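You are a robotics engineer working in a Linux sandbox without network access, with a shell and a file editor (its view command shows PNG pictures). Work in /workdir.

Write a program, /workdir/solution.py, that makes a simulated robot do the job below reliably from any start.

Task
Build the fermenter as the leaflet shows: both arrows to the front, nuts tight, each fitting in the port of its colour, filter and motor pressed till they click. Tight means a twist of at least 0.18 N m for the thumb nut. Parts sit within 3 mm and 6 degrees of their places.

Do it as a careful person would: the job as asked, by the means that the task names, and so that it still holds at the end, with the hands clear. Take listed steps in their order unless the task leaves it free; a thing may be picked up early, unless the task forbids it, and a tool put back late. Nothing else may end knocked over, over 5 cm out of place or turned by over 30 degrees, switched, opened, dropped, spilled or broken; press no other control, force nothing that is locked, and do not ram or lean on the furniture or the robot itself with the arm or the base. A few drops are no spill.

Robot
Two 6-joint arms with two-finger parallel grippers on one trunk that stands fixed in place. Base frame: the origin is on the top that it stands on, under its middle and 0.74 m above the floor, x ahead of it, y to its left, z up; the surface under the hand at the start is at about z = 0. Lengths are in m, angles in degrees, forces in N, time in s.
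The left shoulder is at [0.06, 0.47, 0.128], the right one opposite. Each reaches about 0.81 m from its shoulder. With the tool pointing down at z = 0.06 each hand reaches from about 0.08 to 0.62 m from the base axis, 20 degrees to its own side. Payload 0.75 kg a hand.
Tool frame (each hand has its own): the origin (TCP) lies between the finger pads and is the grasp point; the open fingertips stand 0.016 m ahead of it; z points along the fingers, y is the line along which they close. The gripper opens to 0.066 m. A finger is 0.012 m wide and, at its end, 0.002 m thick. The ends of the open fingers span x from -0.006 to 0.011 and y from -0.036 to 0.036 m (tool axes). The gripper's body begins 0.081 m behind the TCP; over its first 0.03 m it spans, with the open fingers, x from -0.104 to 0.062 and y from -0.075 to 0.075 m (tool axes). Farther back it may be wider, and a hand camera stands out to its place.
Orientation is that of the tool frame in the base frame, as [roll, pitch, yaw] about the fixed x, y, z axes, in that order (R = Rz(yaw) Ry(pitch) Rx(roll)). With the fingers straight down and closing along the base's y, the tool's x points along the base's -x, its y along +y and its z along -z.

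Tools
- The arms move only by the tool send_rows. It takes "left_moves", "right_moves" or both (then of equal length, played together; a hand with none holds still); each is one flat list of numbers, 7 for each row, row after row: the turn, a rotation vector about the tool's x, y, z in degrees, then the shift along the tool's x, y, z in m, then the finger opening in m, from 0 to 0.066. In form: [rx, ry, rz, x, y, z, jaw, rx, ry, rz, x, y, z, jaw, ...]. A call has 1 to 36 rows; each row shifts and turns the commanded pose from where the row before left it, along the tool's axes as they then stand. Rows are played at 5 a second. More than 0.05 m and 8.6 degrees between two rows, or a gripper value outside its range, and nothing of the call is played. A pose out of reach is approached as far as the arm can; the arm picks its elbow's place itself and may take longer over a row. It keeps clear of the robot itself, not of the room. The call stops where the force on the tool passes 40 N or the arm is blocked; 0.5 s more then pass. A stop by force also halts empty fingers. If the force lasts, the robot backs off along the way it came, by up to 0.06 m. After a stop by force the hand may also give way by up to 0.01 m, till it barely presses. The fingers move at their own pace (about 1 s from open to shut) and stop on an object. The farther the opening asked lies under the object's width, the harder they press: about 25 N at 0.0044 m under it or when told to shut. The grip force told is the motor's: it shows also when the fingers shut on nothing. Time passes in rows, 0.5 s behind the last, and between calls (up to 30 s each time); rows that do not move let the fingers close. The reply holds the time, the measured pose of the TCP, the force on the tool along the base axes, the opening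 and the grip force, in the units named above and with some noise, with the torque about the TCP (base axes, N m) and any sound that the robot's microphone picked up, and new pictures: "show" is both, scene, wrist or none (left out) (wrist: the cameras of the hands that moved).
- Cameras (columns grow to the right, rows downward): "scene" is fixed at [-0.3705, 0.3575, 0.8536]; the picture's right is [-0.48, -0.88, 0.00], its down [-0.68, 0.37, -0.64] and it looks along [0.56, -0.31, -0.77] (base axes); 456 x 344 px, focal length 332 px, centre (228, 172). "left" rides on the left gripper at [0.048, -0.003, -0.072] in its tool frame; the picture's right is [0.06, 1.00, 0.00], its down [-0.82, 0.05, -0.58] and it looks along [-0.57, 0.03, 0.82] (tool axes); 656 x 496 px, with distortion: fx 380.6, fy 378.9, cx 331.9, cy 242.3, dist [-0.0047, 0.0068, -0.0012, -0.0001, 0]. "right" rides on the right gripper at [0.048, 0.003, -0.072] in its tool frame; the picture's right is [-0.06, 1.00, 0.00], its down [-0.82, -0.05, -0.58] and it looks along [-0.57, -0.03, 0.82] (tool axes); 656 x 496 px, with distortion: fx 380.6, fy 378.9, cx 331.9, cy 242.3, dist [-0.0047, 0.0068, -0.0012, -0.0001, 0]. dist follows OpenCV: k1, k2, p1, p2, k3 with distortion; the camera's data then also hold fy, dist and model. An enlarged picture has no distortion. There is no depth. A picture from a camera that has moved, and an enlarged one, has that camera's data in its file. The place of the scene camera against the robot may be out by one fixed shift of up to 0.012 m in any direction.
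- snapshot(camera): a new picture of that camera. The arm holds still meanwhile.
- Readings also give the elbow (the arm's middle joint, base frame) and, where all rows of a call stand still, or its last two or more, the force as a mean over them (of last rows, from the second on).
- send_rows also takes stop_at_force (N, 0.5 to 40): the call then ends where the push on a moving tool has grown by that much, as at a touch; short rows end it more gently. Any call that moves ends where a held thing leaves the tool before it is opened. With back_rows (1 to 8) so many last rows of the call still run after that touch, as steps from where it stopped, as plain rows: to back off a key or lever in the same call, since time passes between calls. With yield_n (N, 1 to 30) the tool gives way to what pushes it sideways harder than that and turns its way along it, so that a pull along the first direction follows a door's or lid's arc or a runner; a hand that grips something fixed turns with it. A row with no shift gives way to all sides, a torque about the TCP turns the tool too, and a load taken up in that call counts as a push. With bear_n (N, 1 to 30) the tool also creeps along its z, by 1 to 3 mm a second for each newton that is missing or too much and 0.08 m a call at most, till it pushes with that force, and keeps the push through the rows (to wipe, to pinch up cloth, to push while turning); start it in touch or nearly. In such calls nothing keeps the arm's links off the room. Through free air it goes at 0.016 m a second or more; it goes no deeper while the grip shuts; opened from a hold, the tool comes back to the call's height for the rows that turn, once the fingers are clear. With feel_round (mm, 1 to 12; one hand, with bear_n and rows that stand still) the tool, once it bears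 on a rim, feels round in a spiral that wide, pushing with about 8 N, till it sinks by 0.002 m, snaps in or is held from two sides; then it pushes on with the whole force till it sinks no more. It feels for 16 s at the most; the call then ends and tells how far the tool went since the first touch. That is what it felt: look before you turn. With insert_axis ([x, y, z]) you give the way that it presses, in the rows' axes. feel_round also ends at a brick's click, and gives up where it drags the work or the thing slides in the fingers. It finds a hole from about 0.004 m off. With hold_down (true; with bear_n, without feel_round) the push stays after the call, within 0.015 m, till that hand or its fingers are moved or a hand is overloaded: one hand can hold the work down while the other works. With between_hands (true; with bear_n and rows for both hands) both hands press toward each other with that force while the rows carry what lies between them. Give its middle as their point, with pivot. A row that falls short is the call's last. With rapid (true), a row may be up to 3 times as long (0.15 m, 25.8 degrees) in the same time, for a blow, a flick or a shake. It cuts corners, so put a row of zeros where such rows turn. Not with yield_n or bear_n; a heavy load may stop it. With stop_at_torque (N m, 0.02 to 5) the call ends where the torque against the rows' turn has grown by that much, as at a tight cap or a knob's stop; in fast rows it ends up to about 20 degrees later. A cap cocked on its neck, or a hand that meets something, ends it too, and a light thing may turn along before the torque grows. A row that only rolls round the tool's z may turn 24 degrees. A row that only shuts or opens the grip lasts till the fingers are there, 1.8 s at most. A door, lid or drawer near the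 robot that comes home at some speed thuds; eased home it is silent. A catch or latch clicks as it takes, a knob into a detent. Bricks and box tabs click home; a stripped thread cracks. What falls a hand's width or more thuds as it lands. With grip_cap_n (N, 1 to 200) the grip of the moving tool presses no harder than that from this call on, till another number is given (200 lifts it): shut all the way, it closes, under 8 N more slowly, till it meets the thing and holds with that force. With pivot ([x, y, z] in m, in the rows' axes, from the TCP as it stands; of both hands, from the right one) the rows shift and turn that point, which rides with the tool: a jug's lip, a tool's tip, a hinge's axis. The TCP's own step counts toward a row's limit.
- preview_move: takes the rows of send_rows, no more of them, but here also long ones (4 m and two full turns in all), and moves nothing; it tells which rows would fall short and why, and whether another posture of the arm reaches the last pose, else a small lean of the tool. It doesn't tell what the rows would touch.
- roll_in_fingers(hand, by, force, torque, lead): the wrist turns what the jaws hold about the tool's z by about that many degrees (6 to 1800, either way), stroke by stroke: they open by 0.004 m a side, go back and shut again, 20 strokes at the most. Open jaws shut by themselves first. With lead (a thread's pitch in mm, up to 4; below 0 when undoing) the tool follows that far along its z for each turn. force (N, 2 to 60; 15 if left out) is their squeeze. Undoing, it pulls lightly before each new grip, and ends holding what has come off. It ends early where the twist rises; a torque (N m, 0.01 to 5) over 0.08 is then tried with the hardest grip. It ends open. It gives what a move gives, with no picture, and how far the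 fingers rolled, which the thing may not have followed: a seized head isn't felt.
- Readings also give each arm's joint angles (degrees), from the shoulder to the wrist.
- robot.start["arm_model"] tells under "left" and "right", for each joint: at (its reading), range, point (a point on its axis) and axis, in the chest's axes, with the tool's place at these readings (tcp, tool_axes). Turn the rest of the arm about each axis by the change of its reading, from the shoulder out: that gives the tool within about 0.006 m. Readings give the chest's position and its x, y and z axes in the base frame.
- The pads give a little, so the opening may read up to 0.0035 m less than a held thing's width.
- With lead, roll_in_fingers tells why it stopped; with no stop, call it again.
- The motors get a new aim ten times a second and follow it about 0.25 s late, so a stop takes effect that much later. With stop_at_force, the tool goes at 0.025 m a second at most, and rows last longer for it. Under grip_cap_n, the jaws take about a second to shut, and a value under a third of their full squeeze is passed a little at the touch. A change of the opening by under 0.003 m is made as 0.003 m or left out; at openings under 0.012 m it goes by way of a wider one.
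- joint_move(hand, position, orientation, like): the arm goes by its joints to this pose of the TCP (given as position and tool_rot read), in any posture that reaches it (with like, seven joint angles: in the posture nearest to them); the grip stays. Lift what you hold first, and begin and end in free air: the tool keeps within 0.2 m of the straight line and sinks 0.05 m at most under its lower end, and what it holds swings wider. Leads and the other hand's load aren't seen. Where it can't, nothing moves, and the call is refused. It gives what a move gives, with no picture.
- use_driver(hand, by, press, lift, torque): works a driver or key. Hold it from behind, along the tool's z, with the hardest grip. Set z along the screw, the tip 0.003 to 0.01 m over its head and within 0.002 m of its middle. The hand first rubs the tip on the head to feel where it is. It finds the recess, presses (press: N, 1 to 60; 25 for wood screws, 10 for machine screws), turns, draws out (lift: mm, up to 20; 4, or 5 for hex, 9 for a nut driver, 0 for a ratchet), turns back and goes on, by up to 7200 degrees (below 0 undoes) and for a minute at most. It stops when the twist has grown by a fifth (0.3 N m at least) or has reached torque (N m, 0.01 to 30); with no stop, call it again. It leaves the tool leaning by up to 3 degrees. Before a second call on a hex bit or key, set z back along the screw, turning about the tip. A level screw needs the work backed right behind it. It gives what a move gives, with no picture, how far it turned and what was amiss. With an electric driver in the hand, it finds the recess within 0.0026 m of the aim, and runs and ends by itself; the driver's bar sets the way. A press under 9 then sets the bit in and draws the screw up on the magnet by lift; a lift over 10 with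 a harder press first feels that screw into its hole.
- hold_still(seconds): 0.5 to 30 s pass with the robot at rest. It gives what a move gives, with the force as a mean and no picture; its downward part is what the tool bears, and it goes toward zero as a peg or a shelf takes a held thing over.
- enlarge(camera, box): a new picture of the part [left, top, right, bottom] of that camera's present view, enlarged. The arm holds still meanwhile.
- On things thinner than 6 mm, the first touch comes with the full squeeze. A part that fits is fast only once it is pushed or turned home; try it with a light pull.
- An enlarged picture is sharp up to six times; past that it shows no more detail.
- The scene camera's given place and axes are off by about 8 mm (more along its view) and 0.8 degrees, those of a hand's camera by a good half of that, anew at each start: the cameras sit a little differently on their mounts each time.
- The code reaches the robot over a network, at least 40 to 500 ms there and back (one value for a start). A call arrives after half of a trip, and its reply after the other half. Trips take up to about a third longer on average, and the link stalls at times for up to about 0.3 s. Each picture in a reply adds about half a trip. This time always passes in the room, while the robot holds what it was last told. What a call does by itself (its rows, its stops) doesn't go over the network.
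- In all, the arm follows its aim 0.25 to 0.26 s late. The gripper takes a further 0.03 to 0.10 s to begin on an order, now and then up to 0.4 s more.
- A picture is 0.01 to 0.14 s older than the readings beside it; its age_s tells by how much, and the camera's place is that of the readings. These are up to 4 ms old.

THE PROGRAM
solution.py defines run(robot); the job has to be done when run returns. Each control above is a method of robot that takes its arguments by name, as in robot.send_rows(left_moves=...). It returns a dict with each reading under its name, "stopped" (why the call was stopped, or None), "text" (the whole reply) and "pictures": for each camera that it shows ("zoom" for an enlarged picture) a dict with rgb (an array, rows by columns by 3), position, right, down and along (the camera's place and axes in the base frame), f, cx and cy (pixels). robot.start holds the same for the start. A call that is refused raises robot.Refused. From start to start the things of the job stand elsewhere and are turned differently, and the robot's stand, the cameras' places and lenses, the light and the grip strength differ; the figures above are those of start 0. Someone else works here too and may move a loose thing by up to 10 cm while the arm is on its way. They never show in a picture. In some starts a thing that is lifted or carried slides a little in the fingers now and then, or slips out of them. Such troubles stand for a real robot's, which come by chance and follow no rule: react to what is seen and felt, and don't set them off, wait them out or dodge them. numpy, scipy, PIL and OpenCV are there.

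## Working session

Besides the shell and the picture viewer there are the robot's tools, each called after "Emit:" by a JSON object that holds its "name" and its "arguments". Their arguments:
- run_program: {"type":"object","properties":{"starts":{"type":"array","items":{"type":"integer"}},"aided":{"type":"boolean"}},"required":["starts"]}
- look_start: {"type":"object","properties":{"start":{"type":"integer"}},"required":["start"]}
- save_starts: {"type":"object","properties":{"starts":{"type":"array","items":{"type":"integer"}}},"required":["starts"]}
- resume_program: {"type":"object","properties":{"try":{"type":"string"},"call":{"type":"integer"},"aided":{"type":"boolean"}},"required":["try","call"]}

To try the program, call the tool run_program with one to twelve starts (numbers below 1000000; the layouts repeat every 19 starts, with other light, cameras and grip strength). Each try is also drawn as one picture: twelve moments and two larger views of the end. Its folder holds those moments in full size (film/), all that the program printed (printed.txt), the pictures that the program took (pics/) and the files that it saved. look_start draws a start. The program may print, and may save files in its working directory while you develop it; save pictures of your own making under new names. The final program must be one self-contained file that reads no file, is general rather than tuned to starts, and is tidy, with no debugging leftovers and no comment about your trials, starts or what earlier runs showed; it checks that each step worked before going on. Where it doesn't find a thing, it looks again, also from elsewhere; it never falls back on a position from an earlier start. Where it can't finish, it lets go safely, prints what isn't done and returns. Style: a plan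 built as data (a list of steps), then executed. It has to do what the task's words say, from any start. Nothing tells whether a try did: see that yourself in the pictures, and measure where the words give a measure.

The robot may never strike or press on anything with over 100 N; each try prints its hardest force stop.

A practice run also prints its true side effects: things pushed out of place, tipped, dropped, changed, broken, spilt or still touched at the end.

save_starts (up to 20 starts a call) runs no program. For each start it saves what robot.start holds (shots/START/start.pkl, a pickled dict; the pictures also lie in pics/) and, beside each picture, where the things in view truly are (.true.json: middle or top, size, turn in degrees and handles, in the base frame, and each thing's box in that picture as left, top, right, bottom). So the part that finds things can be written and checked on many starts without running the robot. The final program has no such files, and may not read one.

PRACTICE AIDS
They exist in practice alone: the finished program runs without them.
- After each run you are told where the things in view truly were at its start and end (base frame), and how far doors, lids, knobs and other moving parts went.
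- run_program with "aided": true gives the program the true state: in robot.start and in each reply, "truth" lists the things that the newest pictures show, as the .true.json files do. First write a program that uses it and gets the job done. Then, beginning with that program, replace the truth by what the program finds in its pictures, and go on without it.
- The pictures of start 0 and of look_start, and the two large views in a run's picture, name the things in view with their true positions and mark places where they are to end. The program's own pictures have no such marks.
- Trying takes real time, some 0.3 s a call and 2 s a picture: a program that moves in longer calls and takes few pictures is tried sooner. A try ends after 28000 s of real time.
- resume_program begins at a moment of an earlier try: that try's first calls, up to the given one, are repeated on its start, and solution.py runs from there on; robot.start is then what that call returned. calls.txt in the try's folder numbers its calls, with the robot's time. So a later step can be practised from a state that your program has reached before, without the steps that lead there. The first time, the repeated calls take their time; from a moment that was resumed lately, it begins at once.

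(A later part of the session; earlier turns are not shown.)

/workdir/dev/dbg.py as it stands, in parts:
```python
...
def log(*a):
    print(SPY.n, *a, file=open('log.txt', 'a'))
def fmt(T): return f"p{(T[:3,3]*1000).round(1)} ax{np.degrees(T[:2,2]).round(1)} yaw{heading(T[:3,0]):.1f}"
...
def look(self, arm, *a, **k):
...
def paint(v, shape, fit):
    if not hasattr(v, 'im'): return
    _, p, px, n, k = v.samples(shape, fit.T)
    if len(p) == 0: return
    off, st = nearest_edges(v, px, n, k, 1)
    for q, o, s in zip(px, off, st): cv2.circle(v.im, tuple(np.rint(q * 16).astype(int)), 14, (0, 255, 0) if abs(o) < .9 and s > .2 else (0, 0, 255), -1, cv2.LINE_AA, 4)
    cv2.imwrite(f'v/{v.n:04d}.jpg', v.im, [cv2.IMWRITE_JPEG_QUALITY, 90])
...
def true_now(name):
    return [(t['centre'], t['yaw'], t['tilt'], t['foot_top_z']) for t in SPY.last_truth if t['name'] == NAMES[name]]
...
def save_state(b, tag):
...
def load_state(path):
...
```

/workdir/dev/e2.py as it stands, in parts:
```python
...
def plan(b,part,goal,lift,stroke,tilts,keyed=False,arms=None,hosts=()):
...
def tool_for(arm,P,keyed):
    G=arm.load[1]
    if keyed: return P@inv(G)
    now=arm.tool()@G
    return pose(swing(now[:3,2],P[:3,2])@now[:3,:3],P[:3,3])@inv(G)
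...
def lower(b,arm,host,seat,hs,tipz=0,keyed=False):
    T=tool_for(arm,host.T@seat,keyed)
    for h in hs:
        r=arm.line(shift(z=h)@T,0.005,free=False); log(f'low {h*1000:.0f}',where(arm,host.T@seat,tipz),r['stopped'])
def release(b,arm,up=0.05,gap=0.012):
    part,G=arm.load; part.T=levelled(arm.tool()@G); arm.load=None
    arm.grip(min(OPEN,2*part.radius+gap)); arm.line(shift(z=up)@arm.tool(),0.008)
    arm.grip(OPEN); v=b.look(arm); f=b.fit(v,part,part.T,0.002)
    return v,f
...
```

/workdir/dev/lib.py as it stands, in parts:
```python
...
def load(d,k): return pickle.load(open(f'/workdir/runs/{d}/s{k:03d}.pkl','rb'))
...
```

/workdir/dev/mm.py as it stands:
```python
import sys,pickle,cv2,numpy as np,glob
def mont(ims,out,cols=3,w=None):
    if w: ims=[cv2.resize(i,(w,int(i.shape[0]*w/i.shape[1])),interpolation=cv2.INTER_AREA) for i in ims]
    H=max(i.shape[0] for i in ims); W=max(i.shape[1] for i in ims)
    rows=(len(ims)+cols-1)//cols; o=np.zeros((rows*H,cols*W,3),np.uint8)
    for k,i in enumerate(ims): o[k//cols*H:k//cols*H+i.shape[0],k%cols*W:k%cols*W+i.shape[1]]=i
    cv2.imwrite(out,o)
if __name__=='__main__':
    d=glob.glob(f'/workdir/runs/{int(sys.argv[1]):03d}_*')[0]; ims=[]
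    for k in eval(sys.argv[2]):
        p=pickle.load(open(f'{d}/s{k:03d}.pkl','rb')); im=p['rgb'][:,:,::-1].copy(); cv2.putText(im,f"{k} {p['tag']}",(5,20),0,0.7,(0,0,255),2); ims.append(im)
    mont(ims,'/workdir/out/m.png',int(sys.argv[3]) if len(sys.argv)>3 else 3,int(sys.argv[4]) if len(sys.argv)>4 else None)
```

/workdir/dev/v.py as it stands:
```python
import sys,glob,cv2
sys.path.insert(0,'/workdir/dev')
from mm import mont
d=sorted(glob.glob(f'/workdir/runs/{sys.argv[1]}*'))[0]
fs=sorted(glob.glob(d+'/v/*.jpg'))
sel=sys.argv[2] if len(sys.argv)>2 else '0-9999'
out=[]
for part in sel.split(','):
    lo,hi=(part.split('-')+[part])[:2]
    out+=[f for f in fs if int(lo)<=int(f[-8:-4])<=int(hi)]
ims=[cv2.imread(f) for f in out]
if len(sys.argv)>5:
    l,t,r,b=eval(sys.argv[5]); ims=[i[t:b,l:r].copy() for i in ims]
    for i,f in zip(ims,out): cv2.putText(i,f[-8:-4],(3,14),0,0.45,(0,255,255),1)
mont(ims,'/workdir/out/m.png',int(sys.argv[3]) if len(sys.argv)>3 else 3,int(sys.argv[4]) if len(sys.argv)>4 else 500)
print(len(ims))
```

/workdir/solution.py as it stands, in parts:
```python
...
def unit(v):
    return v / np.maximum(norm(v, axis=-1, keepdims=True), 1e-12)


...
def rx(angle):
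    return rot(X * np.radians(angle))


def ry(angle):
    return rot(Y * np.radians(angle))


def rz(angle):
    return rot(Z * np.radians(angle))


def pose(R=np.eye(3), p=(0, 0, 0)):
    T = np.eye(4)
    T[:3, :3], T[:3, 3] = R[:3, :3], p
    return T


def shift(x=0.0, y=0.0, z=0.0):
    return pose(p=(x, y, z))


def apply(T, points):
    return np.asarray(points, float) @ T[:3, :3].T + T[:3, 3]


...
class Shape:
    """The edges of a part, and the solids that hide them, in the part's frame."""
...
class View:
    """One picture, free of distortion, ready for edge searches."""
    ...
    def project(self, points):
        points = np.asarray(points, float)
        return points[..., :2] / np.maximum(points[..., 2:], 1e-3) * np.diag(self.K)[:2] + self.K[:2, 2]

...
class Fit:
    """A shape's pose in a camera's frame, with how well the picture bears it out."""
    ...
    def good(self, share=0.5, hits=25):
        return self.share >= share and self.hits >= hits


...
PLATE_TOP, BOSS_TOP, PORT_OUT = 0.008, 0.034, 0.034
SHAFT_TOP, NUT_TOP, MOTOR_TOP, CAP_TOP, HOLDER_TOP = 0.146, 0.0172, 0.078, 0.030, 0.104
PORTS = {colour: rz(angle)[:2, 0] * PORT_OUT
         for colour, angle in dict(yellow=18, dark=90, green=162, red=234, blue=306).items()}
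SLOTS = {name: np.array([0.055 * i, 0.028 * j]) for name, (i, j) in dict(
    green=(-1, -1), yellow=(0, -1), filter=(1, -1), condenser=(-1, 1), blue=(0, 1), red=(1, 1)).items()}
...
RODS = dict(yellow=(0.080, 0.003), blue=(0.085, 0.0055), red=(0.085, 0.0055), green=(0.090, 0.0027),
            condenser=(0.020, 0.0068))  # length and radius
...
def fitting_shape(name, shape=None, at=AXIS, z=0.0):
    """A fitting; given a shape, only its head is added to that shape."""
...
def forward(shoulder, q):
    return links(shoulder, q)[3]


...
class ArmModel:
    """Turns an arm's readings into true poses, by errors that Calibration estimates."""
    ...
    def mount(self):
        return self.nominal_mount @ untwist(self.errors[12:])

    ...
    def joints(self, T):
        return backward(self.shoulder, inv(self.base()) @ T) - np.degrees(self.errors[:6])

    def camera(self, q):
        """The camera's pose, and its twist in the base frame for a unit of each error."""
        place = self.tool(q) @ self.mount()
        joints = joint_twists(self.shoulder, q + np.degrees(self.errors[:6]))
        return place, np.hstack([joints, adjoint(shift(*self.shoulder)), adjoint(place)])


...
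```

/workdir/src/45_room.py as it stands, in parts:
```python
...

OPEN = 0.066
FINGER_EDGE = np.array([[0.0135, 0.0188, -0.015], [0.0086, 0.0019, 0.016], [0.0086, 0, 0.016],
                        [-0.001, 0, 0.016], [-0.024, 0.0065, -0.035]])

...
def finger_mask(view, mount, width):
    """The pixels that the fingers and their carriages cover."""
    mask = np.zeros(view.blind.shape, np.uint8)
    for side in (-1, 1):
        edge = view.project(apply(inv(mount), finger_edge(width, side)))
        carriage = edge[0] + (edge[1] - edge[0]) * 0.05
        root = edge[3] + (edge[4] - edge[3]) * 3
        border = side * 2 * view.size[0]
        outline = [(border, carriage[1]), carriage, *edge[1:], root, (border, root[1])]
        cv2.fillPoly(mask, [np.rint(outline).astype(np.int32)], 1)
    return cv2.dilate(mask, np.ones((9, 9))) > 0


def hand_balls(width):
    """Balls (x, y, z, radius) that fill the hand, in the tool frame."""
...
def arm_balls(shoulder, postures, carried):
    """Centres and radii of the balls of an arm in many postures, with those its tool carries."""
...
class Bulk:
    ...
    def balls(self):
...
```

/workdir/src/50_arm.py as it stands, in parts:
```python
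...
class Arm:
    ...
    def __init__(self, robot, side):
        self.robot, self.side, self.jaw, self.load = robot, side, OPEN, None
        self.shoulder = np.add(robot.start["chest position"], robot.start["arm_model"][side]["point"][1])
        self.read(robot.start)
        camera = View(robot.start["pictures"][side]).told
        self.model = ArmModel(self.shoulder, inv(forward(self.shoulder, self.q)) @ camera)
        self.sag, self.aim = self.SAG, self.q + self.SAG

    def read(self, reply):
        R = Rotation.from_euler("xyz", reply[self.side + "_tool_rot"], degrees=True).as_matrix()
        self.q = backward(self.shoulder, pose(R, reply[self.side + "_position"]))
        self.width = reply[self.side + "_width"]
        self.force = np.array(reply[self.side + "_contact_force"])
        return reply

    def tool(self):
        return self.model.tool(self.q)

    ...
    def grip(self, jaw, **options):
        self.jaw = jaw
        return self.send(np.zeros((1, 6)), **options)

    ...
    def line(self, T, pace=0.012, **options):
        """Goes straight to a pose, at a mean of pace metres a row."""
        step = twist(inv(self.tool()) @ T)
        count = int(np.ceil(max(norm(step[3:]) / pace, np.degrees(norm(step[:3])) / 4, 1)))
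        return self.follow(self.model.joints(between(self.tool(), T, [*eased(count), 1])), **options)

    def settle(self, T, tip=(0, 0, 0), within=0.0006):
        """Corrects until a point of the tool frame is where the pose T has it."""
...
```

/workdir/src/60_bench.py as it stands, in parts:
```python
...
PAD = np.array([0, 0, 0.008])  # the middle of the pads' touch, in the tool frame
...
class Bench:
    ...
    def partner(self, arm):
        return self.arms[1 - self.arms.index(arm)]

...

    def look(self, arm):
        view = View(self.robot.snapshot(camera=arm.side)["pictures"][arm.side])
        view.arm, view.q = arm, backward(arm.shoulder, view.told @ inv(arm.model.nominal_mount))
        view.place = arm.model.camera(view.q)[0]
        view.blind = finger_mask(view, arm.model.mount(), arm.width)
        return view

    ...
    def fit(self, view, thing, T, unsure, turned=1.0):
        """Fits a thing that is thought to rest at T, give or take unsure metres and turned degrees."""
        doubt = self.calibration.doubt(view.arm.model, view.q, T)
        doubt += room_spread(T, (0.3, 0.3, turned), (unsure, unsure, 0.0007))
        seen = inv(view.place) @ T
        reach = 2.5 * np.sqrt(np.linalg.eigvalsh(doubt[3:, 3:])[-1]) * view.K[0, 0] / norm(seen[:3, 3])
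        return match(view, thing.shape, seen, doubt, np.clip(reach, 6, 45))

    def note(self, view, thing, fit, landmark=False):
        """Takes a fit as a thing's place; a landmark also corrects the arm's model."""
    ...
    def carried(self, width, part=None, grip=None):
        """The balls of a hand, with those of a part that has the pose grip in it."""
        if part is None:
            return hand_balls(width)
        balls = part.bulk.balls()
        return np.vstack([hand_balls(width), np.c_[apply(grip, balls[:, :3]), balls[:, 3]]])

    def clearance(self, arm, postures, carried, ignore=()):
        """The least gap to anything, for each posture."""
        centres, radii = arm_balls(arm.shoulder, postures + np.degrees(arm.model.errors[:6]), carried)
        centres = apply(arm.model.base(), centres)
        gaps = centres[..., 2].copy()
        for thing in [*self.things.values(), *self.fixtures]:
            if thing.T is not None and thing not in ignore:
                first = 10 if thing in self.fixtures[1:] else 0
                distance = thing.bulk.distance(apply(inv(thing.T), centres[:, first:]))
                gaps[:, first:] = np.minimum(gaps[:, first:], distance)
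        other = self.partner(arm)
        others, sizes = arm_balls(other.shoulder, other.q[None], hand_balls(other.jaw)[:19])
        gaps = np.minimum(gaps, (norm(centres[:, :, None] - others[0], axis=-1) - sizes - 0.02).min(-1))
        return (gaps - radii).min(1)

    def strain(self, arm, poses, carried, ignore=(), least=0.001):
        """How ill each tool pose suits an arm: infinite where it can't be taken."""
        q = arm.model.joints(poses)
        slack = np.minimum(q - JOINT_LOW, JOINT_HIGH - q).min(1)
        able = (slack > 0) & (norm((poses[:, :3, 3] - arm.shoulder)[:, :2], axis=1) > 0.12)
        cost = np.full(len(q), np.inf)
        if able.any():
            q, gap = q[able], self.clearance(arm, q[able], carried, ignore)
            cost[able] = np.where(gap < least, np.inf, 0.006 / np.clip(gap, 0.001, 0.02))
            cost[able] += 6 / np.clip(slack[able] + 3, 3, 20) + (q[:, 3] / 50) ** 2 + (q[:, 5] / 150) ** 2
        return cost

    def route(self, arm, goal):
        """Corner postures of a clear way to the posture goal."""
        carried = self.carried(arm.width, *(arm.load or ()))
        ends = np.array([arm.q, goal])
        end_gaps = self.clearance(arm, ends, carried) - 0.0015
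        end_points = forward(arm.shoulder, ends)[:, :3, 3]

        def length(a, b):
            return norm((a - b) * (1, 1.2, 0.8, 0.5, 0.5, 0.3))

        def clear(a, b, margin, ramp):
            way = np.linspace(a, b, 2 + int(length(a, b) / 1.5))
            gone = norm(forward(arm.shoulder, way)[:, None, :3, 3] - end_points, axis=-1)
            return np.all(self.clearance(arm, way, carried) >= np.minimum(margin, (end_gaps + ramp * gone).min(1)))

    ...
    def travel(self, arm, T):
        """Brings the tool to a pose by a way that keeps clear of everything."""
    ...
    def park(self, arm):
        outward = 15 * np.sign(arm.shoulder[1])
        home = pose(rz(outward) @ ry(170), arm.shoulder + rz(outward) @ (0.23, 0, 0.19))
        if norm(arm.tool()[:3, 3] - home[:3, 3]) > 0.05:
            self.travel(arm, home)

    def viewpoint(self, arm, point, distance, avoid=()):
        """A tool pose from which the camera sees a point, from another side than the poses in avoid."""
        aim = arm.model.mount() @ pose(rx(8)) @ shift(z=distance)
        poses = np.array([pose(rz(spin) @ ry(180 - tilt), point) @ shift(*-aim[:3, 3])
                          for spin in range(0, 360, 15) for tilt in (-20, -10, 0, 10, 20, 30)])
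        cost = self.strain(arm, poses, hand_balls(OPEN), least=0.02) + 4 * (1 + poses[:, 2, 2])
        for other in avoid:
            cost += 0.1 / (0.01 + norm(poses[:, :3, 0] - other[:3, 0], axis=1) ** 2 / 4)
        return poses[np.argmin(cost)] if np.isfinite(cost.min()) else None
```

View /workdir/out/m.png

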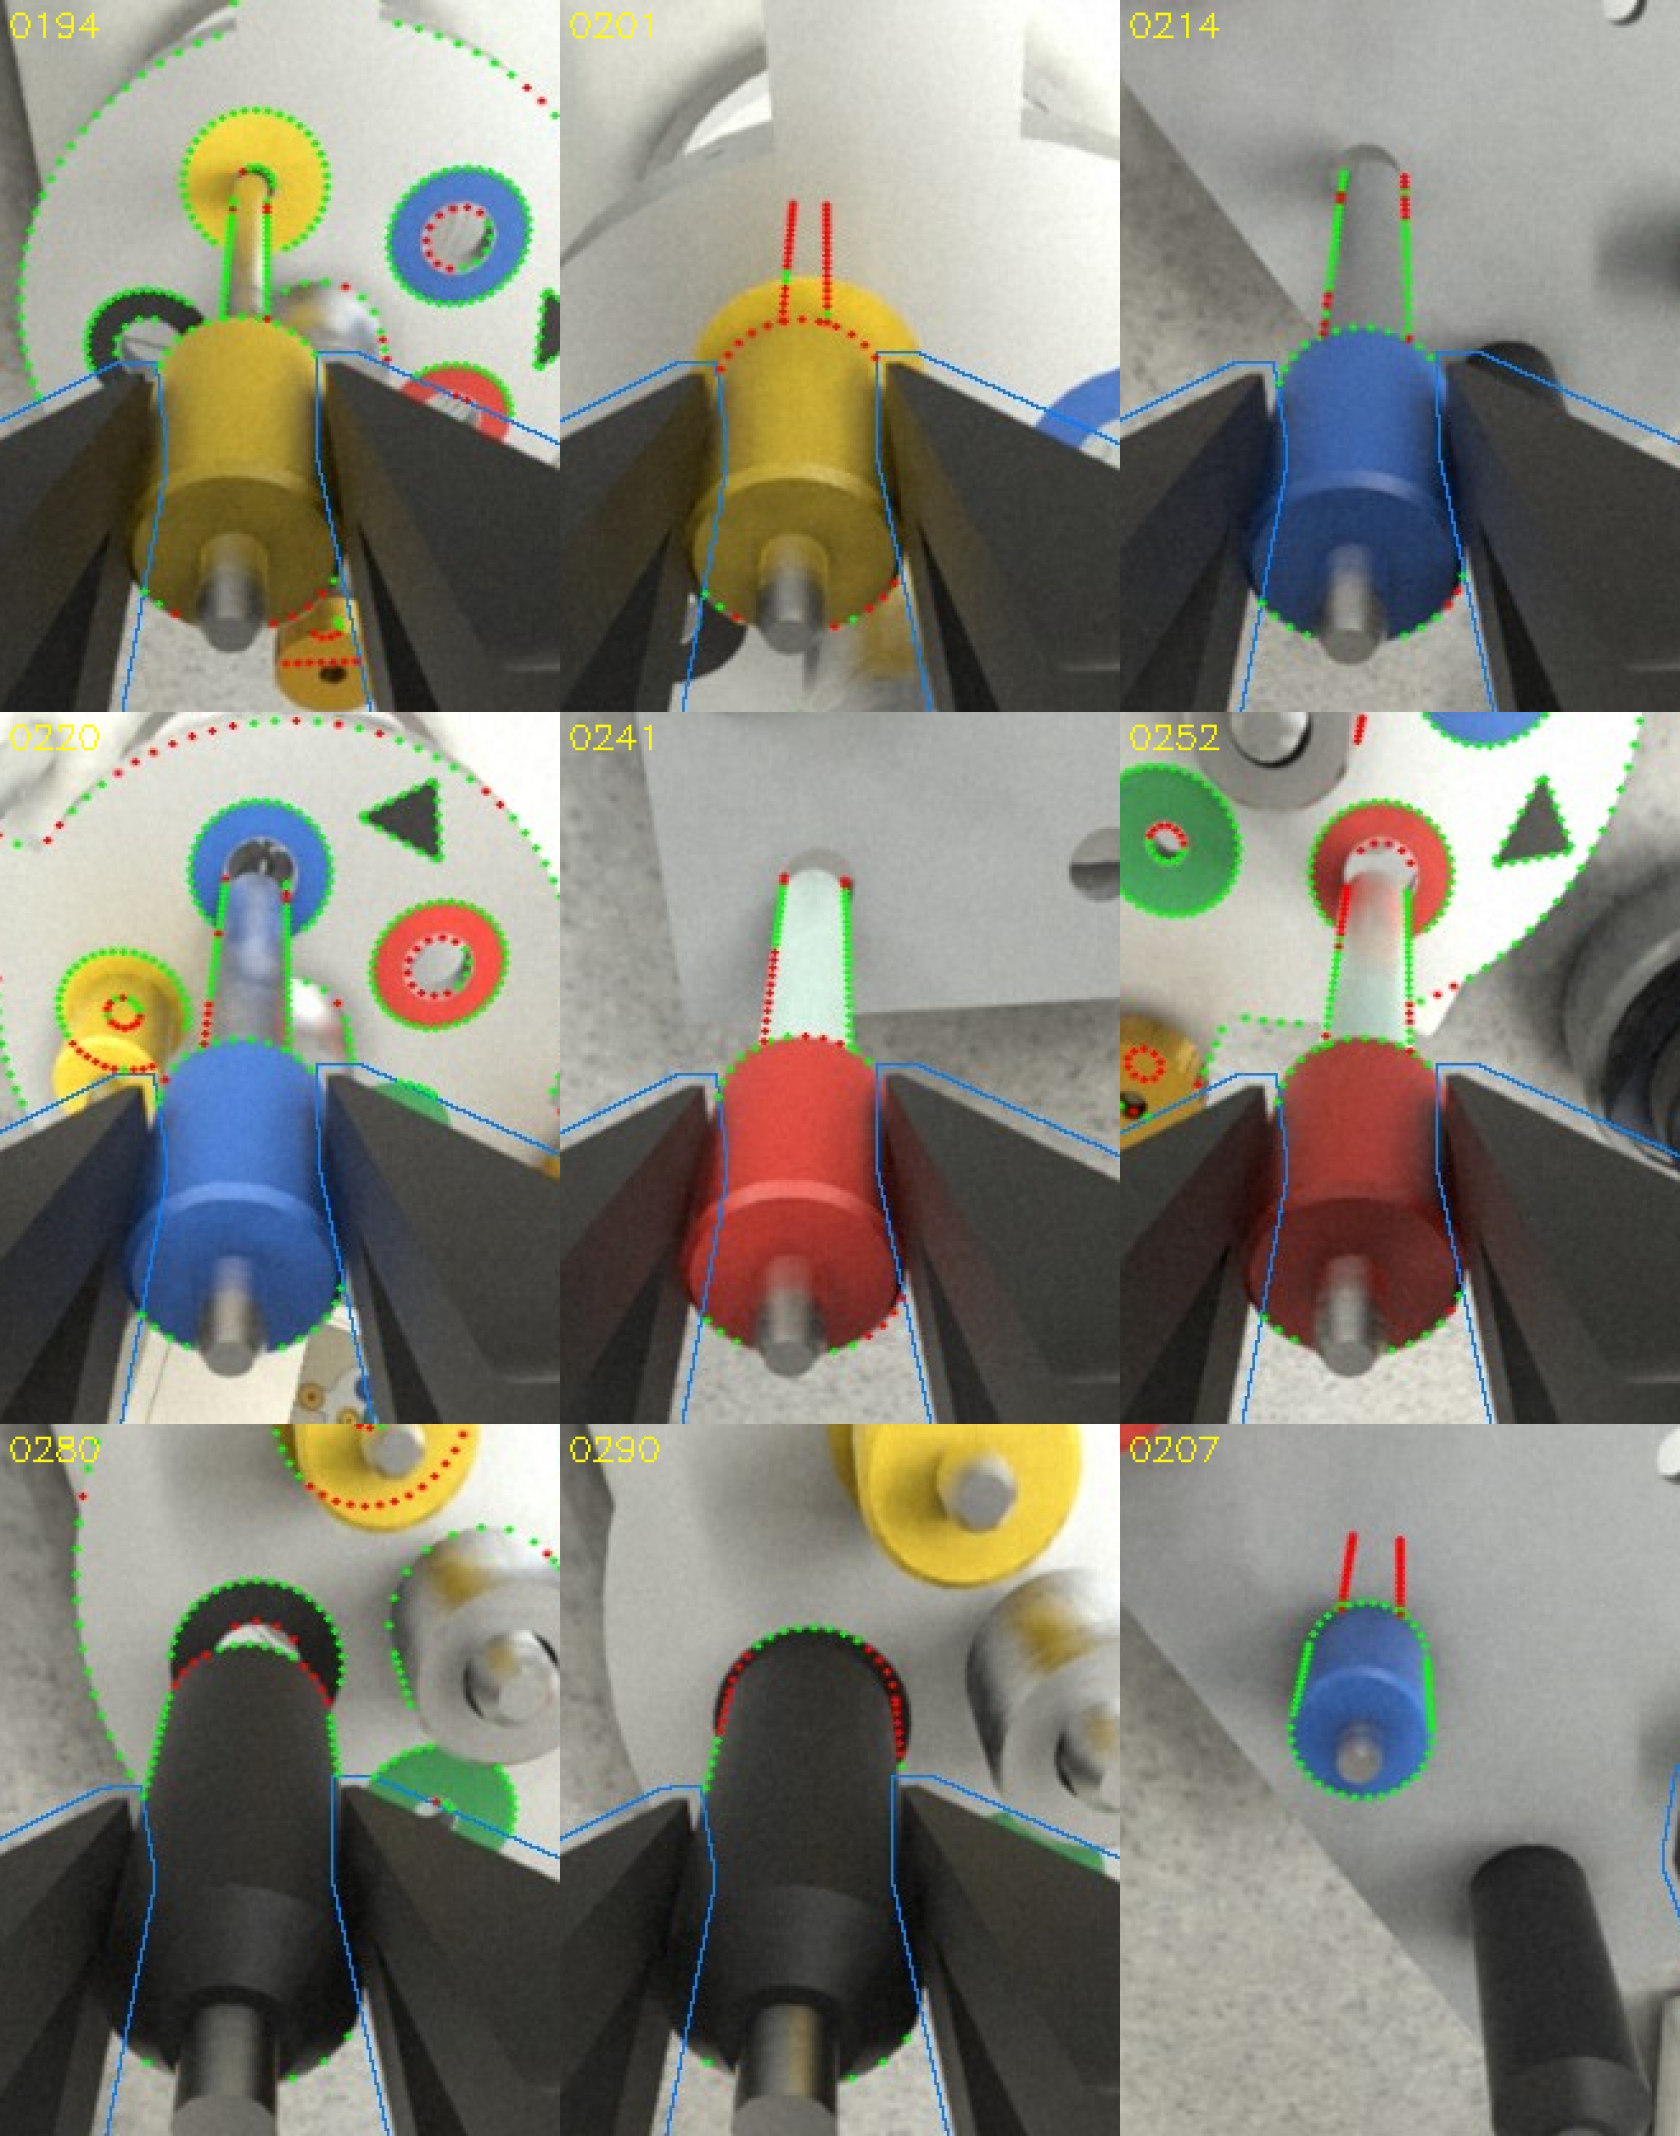

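```bash
cd /workdir && python - <<'E'
s=open('src/60_bench.py').read()
s=s.replace('''    def look(self, arm):
        view = View(self.robot.snapshot(camera=arm.side)["pictures"][arm.side])
''','''    def look(self, arm, around=None, span=0.09):
        """A hand's picture; given a point, enlarged to what lies within span of it."""
        if around is None:
            view = View(self.robot.snapshot(camera=arm.side)["pictures"][arm.side])
        else:
            point, lens = apply(inv(arm.model.camera(arm.q)[0]), around), arm.first_view
            half = np.clip(span * lens.K[0, 0] / point[2] / lens.size[1], 0.1, 0.5) * lens.size
            middle = np.clip(lens.project(point), half, lens.size - half)
            box = np.r_[middle - half, middle + half].astype(int).tolist()
            view = View(self.robot.enlarge(camera=arm.side, box=box)["pictures"]["zoom"])
''')
s=s.replace('''    def clearance(self, arm, postures, carried, ignore=()):
        """The least gap to anything, for each posture."""''','''    def clearance(self, arm, postures, carried, ignore=(), partner_at=()):
        """The least gap to anything, and to the other arm in some postures, for each posture."""''')
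s=s.replace('''        other = self.partner(arm)
        others, sizes = arm_balls(other.shoulder, other.q[None], hand_balls(other.jaw)[:19])
        gaps = np.minimum(gaps, (norm(centres[:, :, None] - others[0], axis=-1) - sizes - 0.02).min(-1))
''','''        for q in partner_at:
            others, sizes = arm_balls(self.partner(arm).shoulder, q[None], ROUGH_HAND)
            gaps = np.minimum(gaps, (norm(centres[:, :, None] - others[0], axis=-1) - sizes - 0.02).min(-1))
''')
s=s.replace("def strain(self, arm, poses, carried, ignore=(), least=0.001):","def strain(self, arm, poses, carried, ignore=(), partner_at=(), least=0.001):")
s=s.replace("self.clearance(arm, q[able], carried, ignore)","self.clearance(arm, q[able], carried, ignore, partner_at)")
s=s.replace('''        carried = self.carried(arm.width, *(arm.load or ()))
        ends = np.array([arm.q, goal])
        end_gaps = self.clearance(arm, ends, carried) - 0.0015
''','''        carried, other = self.carried(arm.width, *(arm.load or ())), [self.partner(arm).q]
        ends = np.array([arm.q, goal])
        end_gaps = self.clearance(arm, ends, carried, (), other) - 0.0015
''')
s=s.replace('''            return np.all(self.clearance(arm, way, carried) >= np.minimum(margin, (end_gaps + ramp * gone).min(1)))''',
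'''            needed = np.minimum(margin, (end_gaps + ramp * gone).min(1))
            return np.all(self.clearance(arm, way, carried, (), other) >= needed)''')
s+='''    def watchpoint(self, arm, point, along, partner_at):
        """A tool pose from which the camera sees a point from the side, best along a given line."""
        aims = [apply(arm.model.mount() @ pose(rx(-10)), distance * Z) for distance in (0.25, 0.31, 0.38)]
        poses = np.array([pose(rz(spin) @ ry(180 - tilt), point) @ shift(*-aim)
                          for spin in range(0, 360, 10) for tilt in (5, 15, 25) for aim in aims])
        sight = unit((poses @ arm.model.mount())[:, :3, 3] - point)
        cost = self.strain(arm, poses, hand_balls(OPEN), (), partner_at, 0.03) + 4 * (1 - (sight @ along) ** 2)
        cost += 2 * norm(poses[:, :3, 3] - point, axis=1) + norm(poses - arm.tool(), axis=(1, 2)) / 2
        return poses[np.argmin(cost)] if np.isfinite(cost.min()) else None


'''
s=s.replace("else None\n\n\n    def watchpoint","else None\n\n    def watchpoint")
open('src/60_bench.py','w').write(s)
s=open('src/45_room.py').read()
s=s.replace("border = side * 2 * view.size[0]","border = side * 10 * view.size[0]")
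s=s.replace('''OPEN = 0.066
''','''OPEN = 0.066
ROUGH_HAND = np.array([(0, 0, -0.02, 0.055), (0, 0, -0.095, 0.08), (-0.085, 0, -0.12, 0.04), (0, 0, -0.16, 0.045)])
''')
open('src/45_room.py','w').write(s)
s=open('src/50_arm.py').read()
s=s.replace('''        camera = View(robot.start["pictures"][side]).told
        self.model = ArmModel(self.shoulder, inv(forward(self.shoulder, self.q)) @ camera)''','''        self.first_view = View(robot.start["pictures"][side])
        self.model = ArmModel(self.shoulder, inv(forward(self.shoulder, self.q)) @ self.first_view.told)''')
open('src/50_arm.py','w').write(s)
E
cat > dev/e3.py <<'E'
@guard
def run():
    b=load_state('/workdir/runs/014_start14/state_nut.pkl'); SPY.n=173; th=b.things
    plate=th['plate']; b.park(b.arms[0]); W=b.arms[0]
    for a in b.arms: a.first_view=View(pickle.load(open('/workdir/shots/14/start.pkl','rb'))['pictures'][a.side])
    for n in SLOTS: th[n].T=shift(0.003,0.002)@th[n].T
    for n in ('yellow','blue','red','green','condenser','filter'):
        part=th[n]; L=RODS[n][0] if n in RODS else 0
        seat=shift(*PORTS[dict(condenser='dark',filter='green').get(n,n)],PLATE_TOP+(CAP_TOP if n=='filter' else 0)); stroke=L or 0.01
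        arm,G,G2=plan(b,part,plate.T@seat,stroke+0.015,stroke,(0,5,10,15,20),arms=b.arms[1:])
        E=shift(z=stroke+0.02)@plate.T@seat@G2; mid=(plate.T@seat)[:3,3]+Z*(stroke/2+0.02)
        b.travel(W,b.watchpoint(W,mid,E[:3,1],[arm.model.joints(E),arm.model.joints(plate.T@seat@G2)]))
        arm.jaw=OPEN; top=part.bulk.balls()[:,2].max()-part.hold
        b.travel(arm,shift(z=top+0.035)@part.T@G); v=b.look(arm); whole=part.shape; part.shape=fitting_shape(n,Shape())
        f=b.fit(v,part,part.T,0.004,0.01); b.note(v,part,f); part.shape=whole
        T=part.T@G; arm.jaw=2*part.radius+0.012
        arm.line(shift(z=top+0.012)@T); arm.line(T,0.006); arm.settle(T,PAD)
        arm.grip(0); arm.load=(part,inv(arm.tool())@part.T); part.T=None; b.look(arm)
        arm.line(shift(z=stroke+0.015)@arm.tool(),0.007)
        b.travel(arm,E); v=b.look(arm); v.screens.append((part.shape,inv(arm.model.mount())@arm.load[1])); f=b.fit(v,plate,plate.T,0.001,0.3)
        if f.good(0.6,80): b.note(v,plate,f)
        v=b.look(W,mid,stroke/2+0.025); paint(v,part.shape,Fit(inv(v.place)@arm.tool()@arm.load[1])); log('side',n,fmt(arm.tool()@arm.load[1]),true_now(n))
        pickle.dump(arm.tool()@arm.load[1],open(f'v/{v.n:04d}_part.pk','wb'))
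        T=tool_for(arm,shift(z=stroke+0.003)@plate.T@seat,False); arm.line(T); arm.settle(T,apply(arm.load[1],-L*Z)); save_state(b,n+'h')
        lower(b,arm,plate,seat,[stroke-0.009],-L)
        if (inv(plate.T@seat)@arm.tool()@arm.load[1])[2,3]>stroke-0.004 and L: log('JAM'); return
        lower(b,arm,plate,seat,([0.01] if L>0.05 else [])+[-0.005]+([-0.009,-0.013,-0.017,-0.021] if n=='filter' else []),-L)
        part.shape=fitting_shape(n,Shape())
        release(b,arm,gap=0.008); save_state(b,n)
    b.look(W,plate.T[:3,3]+0.04*Z,0.06)
E
cat src/*.py dev/dbg.py dev/e2.py dev/e3.py > solution.py
```

```text
(no output)
```

Emit:
{"name": "resume_program", "arguments": {"try": "014_start14", "call": 173, "aided": true}}

```text
start 14: the program ran to its end; ended at 593 s after 158 calls; force stops 0; side effects: none; picture: runs/017_start14/film.png
truly, at the start (base frame, m): stirrer shaft middle [0.218, 0.132, 0.073], turned 1.0 degrees; head plate middle [0.049, 0.161, 0.017], turned 16.0 degrees; acidity probe middle [0.351, -0.355, 0.082], turned -63.0 degrees; oxygen probe middle [0.326, -0.306, 0.082], turned -63.0 degrees; temperature probe middle [0.276, -0.332, 0.084], turned -63.0 degrees; air pipe middle [0.251, -0.283, 0.079], turned -63.0 degrees; condenser middle [0.301, -0.257, 0.131], turned -63.0 degrees; thumb nut middle [0.038, 0.314, 0.009], turned -43.0 degrees; thumb nut middle [0.27, 0.23, 0.009], turned 177.0 degrees; air filter middle [0.301, -0.381, 0.122], turned 117.0 degrees; stirrer motor middle [0.065, -0.276, 0.018], turned 156.0 degrees; probe holder middle [0.301, -0.319, 0.057], turned -63.0 degrees; reagent jar cap middle [0.548, 0.56, 0.098], turned -75.0 degrees; reagent jar middle [0.548, 0.56, 0.052],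 turned -75.0 degrees; leaflet middle [0.432, 0.197, 0.133], turned -90.0 degrees; fermenter stand middle [0.168, -0.05, 0.079], turned -90.0 degrees
truly, at the end (base frame, m): stirrer shaft middle [0.169, -0.051, 0.109], turned -22.0 degrees; head plate middle [0.168, -0.05, 0.155], turned -91.0 degrees; acidity probe middle [0.141, -0.029, 0.124], turned 40.0 degrees; oxygen probe middle [0.141, -0.069, 0.124], turned -129.0 degrees; temperature probe middle [0.178, -0.082, 0.127], turned -11.0 degrees; air pipe middle [0.178, -0.018, 0.121], turned -51.0 degrees; condenser middle [0.203, -0.05, 0.173], turned -30.0 degrees; thumb nut middle [0.038, 0.314, 0.009], turned -43.0 degrees; thumb nut middle [0.168, 0.028, 0.154], turned 83.0 degrees; air filter middle [0.178, -0.018, 0.194], turned -152.0 degrees; stirrer motor middle [0.065, -0.276, 0.018], turned 156.0 degrees; leaflet middle [0.432, 0.197, 0.133], turned -90.0 degrees; fermenter stand middle [0.168, -0.05, 0.079], turned -90.0 degrees; probe holder middle [0.3, -0.32, 0.057], turned -63.0 degrees
```

```bash
cd /workdir && sed 's/ yaw[-0-9.]*//; s/  */ /g; s/ None$//' runs/017*/log.txt | grep -v "fit plate"; grep -v '\[\]$' runs/017*/calls.log | grep -v 'snapshot\|enlarge' | cut -c1-400 | head -5; python dev/v.py 017 $(grep enlarge runs/017*/calls.log | cut -d' ' -f1 | paste -sd,) 3 600
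```

```text
174 plan yellow 3.96 right (0, np.int64(100), np.int64(180))
177 fit yellow 56/56 p[ 275.1 -331.6 104.6] ax[0.1 0. ] d [ 0. -0.6 0.5] [([0.276, -0.332, 0.084], -63.0, 0, [0.024, 0.144])]
186 side yellow p[179.4 -80.3 246.7] ax[0.5 0.3] [([0.179, -0.08, 0.226], -10.0, 0, [0.166, 0.286])]
189 STATE yellowh
190 low 71 tip[-0.8 -0.7 71.8] ax[-0.1 -0. ] F[ 4.1 13.5 5.3] w0.0185
191 low 10 tip[-0.7 -0.3 12.6] ax[-0. -0.1] F[0.7 2.3 4.9] w0.0185
192 low -5 tip[-1.1 -0.1 0.7] ax[ 0.5 -0.3] F[ 1.3 3.7 13.3] w0.0185
196 fit yellow 27/56 p[177.9 -80.8 147.3] ax[-0. -0.] d [0. 0.3 0. ] [([0.178, -0.082, 0.127], -11.0, 0, [0.066, 0.187])]
196 STATE yellow
196 plan blue 4.67 right (0, np.int64(150), np.int64(110))
199 fit blue 56/56 p[ 325.5 -306.2 104.5] ax[-0. 0.] d [ 0.3 -0.1 0.4] [([0.326, -0.306, 0.082], -63.0, 0, [0.019, 0.144])]
207 side blue p[140.5 -70.4 250.8] ax[-0.1 0.1] [([0.141, -0.071, 0.227], -130.0, 0, [0.165, 0.29])]
211 STATE blueh
212 low 76 tip[-0.9 0.4 79.2] ax[0.3 0. ] F[ 3.1 13.3 5.6] w0.0188
213 low 10 tip[-1.2 0.4 15.6] ax[ 0.5 -0.1] F[1. 1.7 5.2] w0.0188
214 low -5 tip[-1.1 0.5 1.4] ax[ 0.4 -0.2] F[-0.4 0.5 4.3] w0.0188
218 fit blue 26/56 p[140. -68.3 147.5] ax[-0. -0.] d [-0.5 -0.1 -0.3] [([0.141, -0.069, 0.124], -129.0, 0, [0.061, 0.187])]
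218 STATE blue
218 plan red 4.62 right (0, np.int64(90), np.int64(220))
221 fit red 56/56 p[ 350. -355. 103.8] ax[-0. -0.] d [ 0.2 0.3 -0.3] [([0.351, -0.355, 0.082], -63.0, 0, [0.019, 0.144])]
233 side red p[140.8 -28.3 257.1] ax[ 0.2 -0.7] [([0.141, -0.029, 0.234], 40.0, 1, [0.171, 0.297])]
239 STATE redh
240 low 76 tip[-0.3 0.1 78. ] ax[ 0.1 -0.1] F[ 2. 17.7 6.7] w0.0185
241 low 10 tip[-0.4 -1. 10.6] ax[0.2 0.2] F[0.3 4.8 1.5] w0.0185
242 low -5 tip[-0.9 -0.1 0.8] ax[0.4 0.1] F[0.2 3.6 4.5] w0.0185
246 fit red 24/56 p[141.5 -28.1 146.8] ax[ 0. -0.] d [ 0.2 0.3 -0.4] [([0.141, -0.029, 0.124], 40.0, 0, [0.061, 0.186])]
246 STATE red
246 plan green 4.77 right (0, np.int64(110), np.int64(150))
250 fit green 56/56 p[ 250.6 -282.4 104.3] ax[ 0. -0.] d [ 0.1 -0.5 0.2] [([0.251, -0.283, 0.079], -63.0, 0, [0.014, 0.144])]
260 side green p[182.4 -17.4 257.4] ax[0. 0.1] [([0.183, -0.018, 0.232], -49.0, 0, [0.167, 0.297])]
264 STATE greenh
265 low 81 tip[-0.6 0.6 81.7] ax[0.1 0. ] F[ 4.7 19.6 7.8] w0.0185
266 low 10 tip[-1.1 0.1 10.7] ax[0.1 0. ] F[ 3.3 15. 3.8] w0.0185
267 low -5 tip[-1.9 0.1 0.9] ax[ 0.5 -0.1] F[ 3.9 13.5 6.3] w0.0185
271 fit green 25/56 p[179.2 -16.7 146.8] ax[-0. -0.] d [ 0.3 -0.7 -0.3] [([0.18, -0.017, 0.121], -49.0, 0, [0.056, 0.186])]
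271 STATE green
271 plan condenser 3.38 right (0, np.int64(110), np.int64(170))
274 fit condenser 43/66 p[ 300.6 -256.9 103.7] ax[-0.1 -0.1] d [ 0. -0.1 -0.4] [([0.301, -0.257, 0.131], -63.0, 0, [0.084, 0.178])]
289 side condenser p[202.9 -50.2 188. ] ax[-0.5 -0. ] [([0.204, -0.051, 0.215], -30.0, 0, [0.168, 0.262])]
293 STATE condenserh
294 low 11 tip[-0.5 0. 11.4] ax[ 0.1 -0. ] F[ 5.3 15.7 4.2] w0.0216
295 low -5 tip[-1. 0.1 0.1] ax[ 0.5 -0.1] F[ 2.8 12.7 6.5] w0.0216
299 fit condenser 24/64 p[202.4 -51.6 146.6] ax[-0.1 0. ] d [ 0. -2.9 0.2] [([0.203, -0.05, 0.173], -30.0, 0, [0.126, 0.22])]
299 STATE condenser
299 plan filter 3.76 right (0, np.int64(80), np.int64(200))
302 fit filter 49/65 p[ 299.8 -380.6 104.4] ax[-0. 0.] d [ 0.2 -0.3 0.3] [([0.301, -0.381, 0.122], 117.0, 0, [0.104, 0.139])]
312 side filter p[183.8 -16.3 208.7] ax[ 0.4 -0.1] [([0.184, -0.017, 0.223], -150.0, 0, [0.206, 0.241])]
320 STATE filterh
321 low 1 tip[-0.9 -0.1 3.7] ax[ 0.4 -0.1] F[ 3.5 13.6 9.5] w0.0235
322 low -5 tip[-1.3 0.1 3.4] ax[ 1.3 -0.3] F[ 1.2 8. 16.8] w0.0235
323 low -9 tip[-1.3 0.1 3.4] ax[ 1.7 -0.3] F[ 1.7 6.9 19.3] w0.0235
324 low -13 tip[-1.7 0.2 3.1] ax[ 2.2 -0.4] F[-2. -6. 14.8] w0.0235
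325 low -17 tip[-2. 0.7 2.9] ax[ 2.7 -0.6] F[-0.6 -3.7 19.3] w0.0235
326 low -21 tip[-3.1 0.5 1.8] ax[ 3.1 -0.6] F[ 1.2 5. 28.6] w0.0235
330 fit filter 63/70 p[178.4 -17.1 177.2] ax[0. 0.1] d [-1.3 -3.4 -1. ] [([0.178, -0.018, 0.194], -152.0, 0, [0.176, 0.211])]
330 STATE filter
326 send_rows {'right_moves': 6} {'position': [0.1771, -0.0126, 0.205], 'tool_rot': [-177.5, 3.5, -71.1], 'contact_force': [1.2, 5.0, 28.6], 'torque': [-0.46, 0.26, 0.01], 'width': 0.0235, 'grasp_force': 31.8} None ['heard: snap']
7
```

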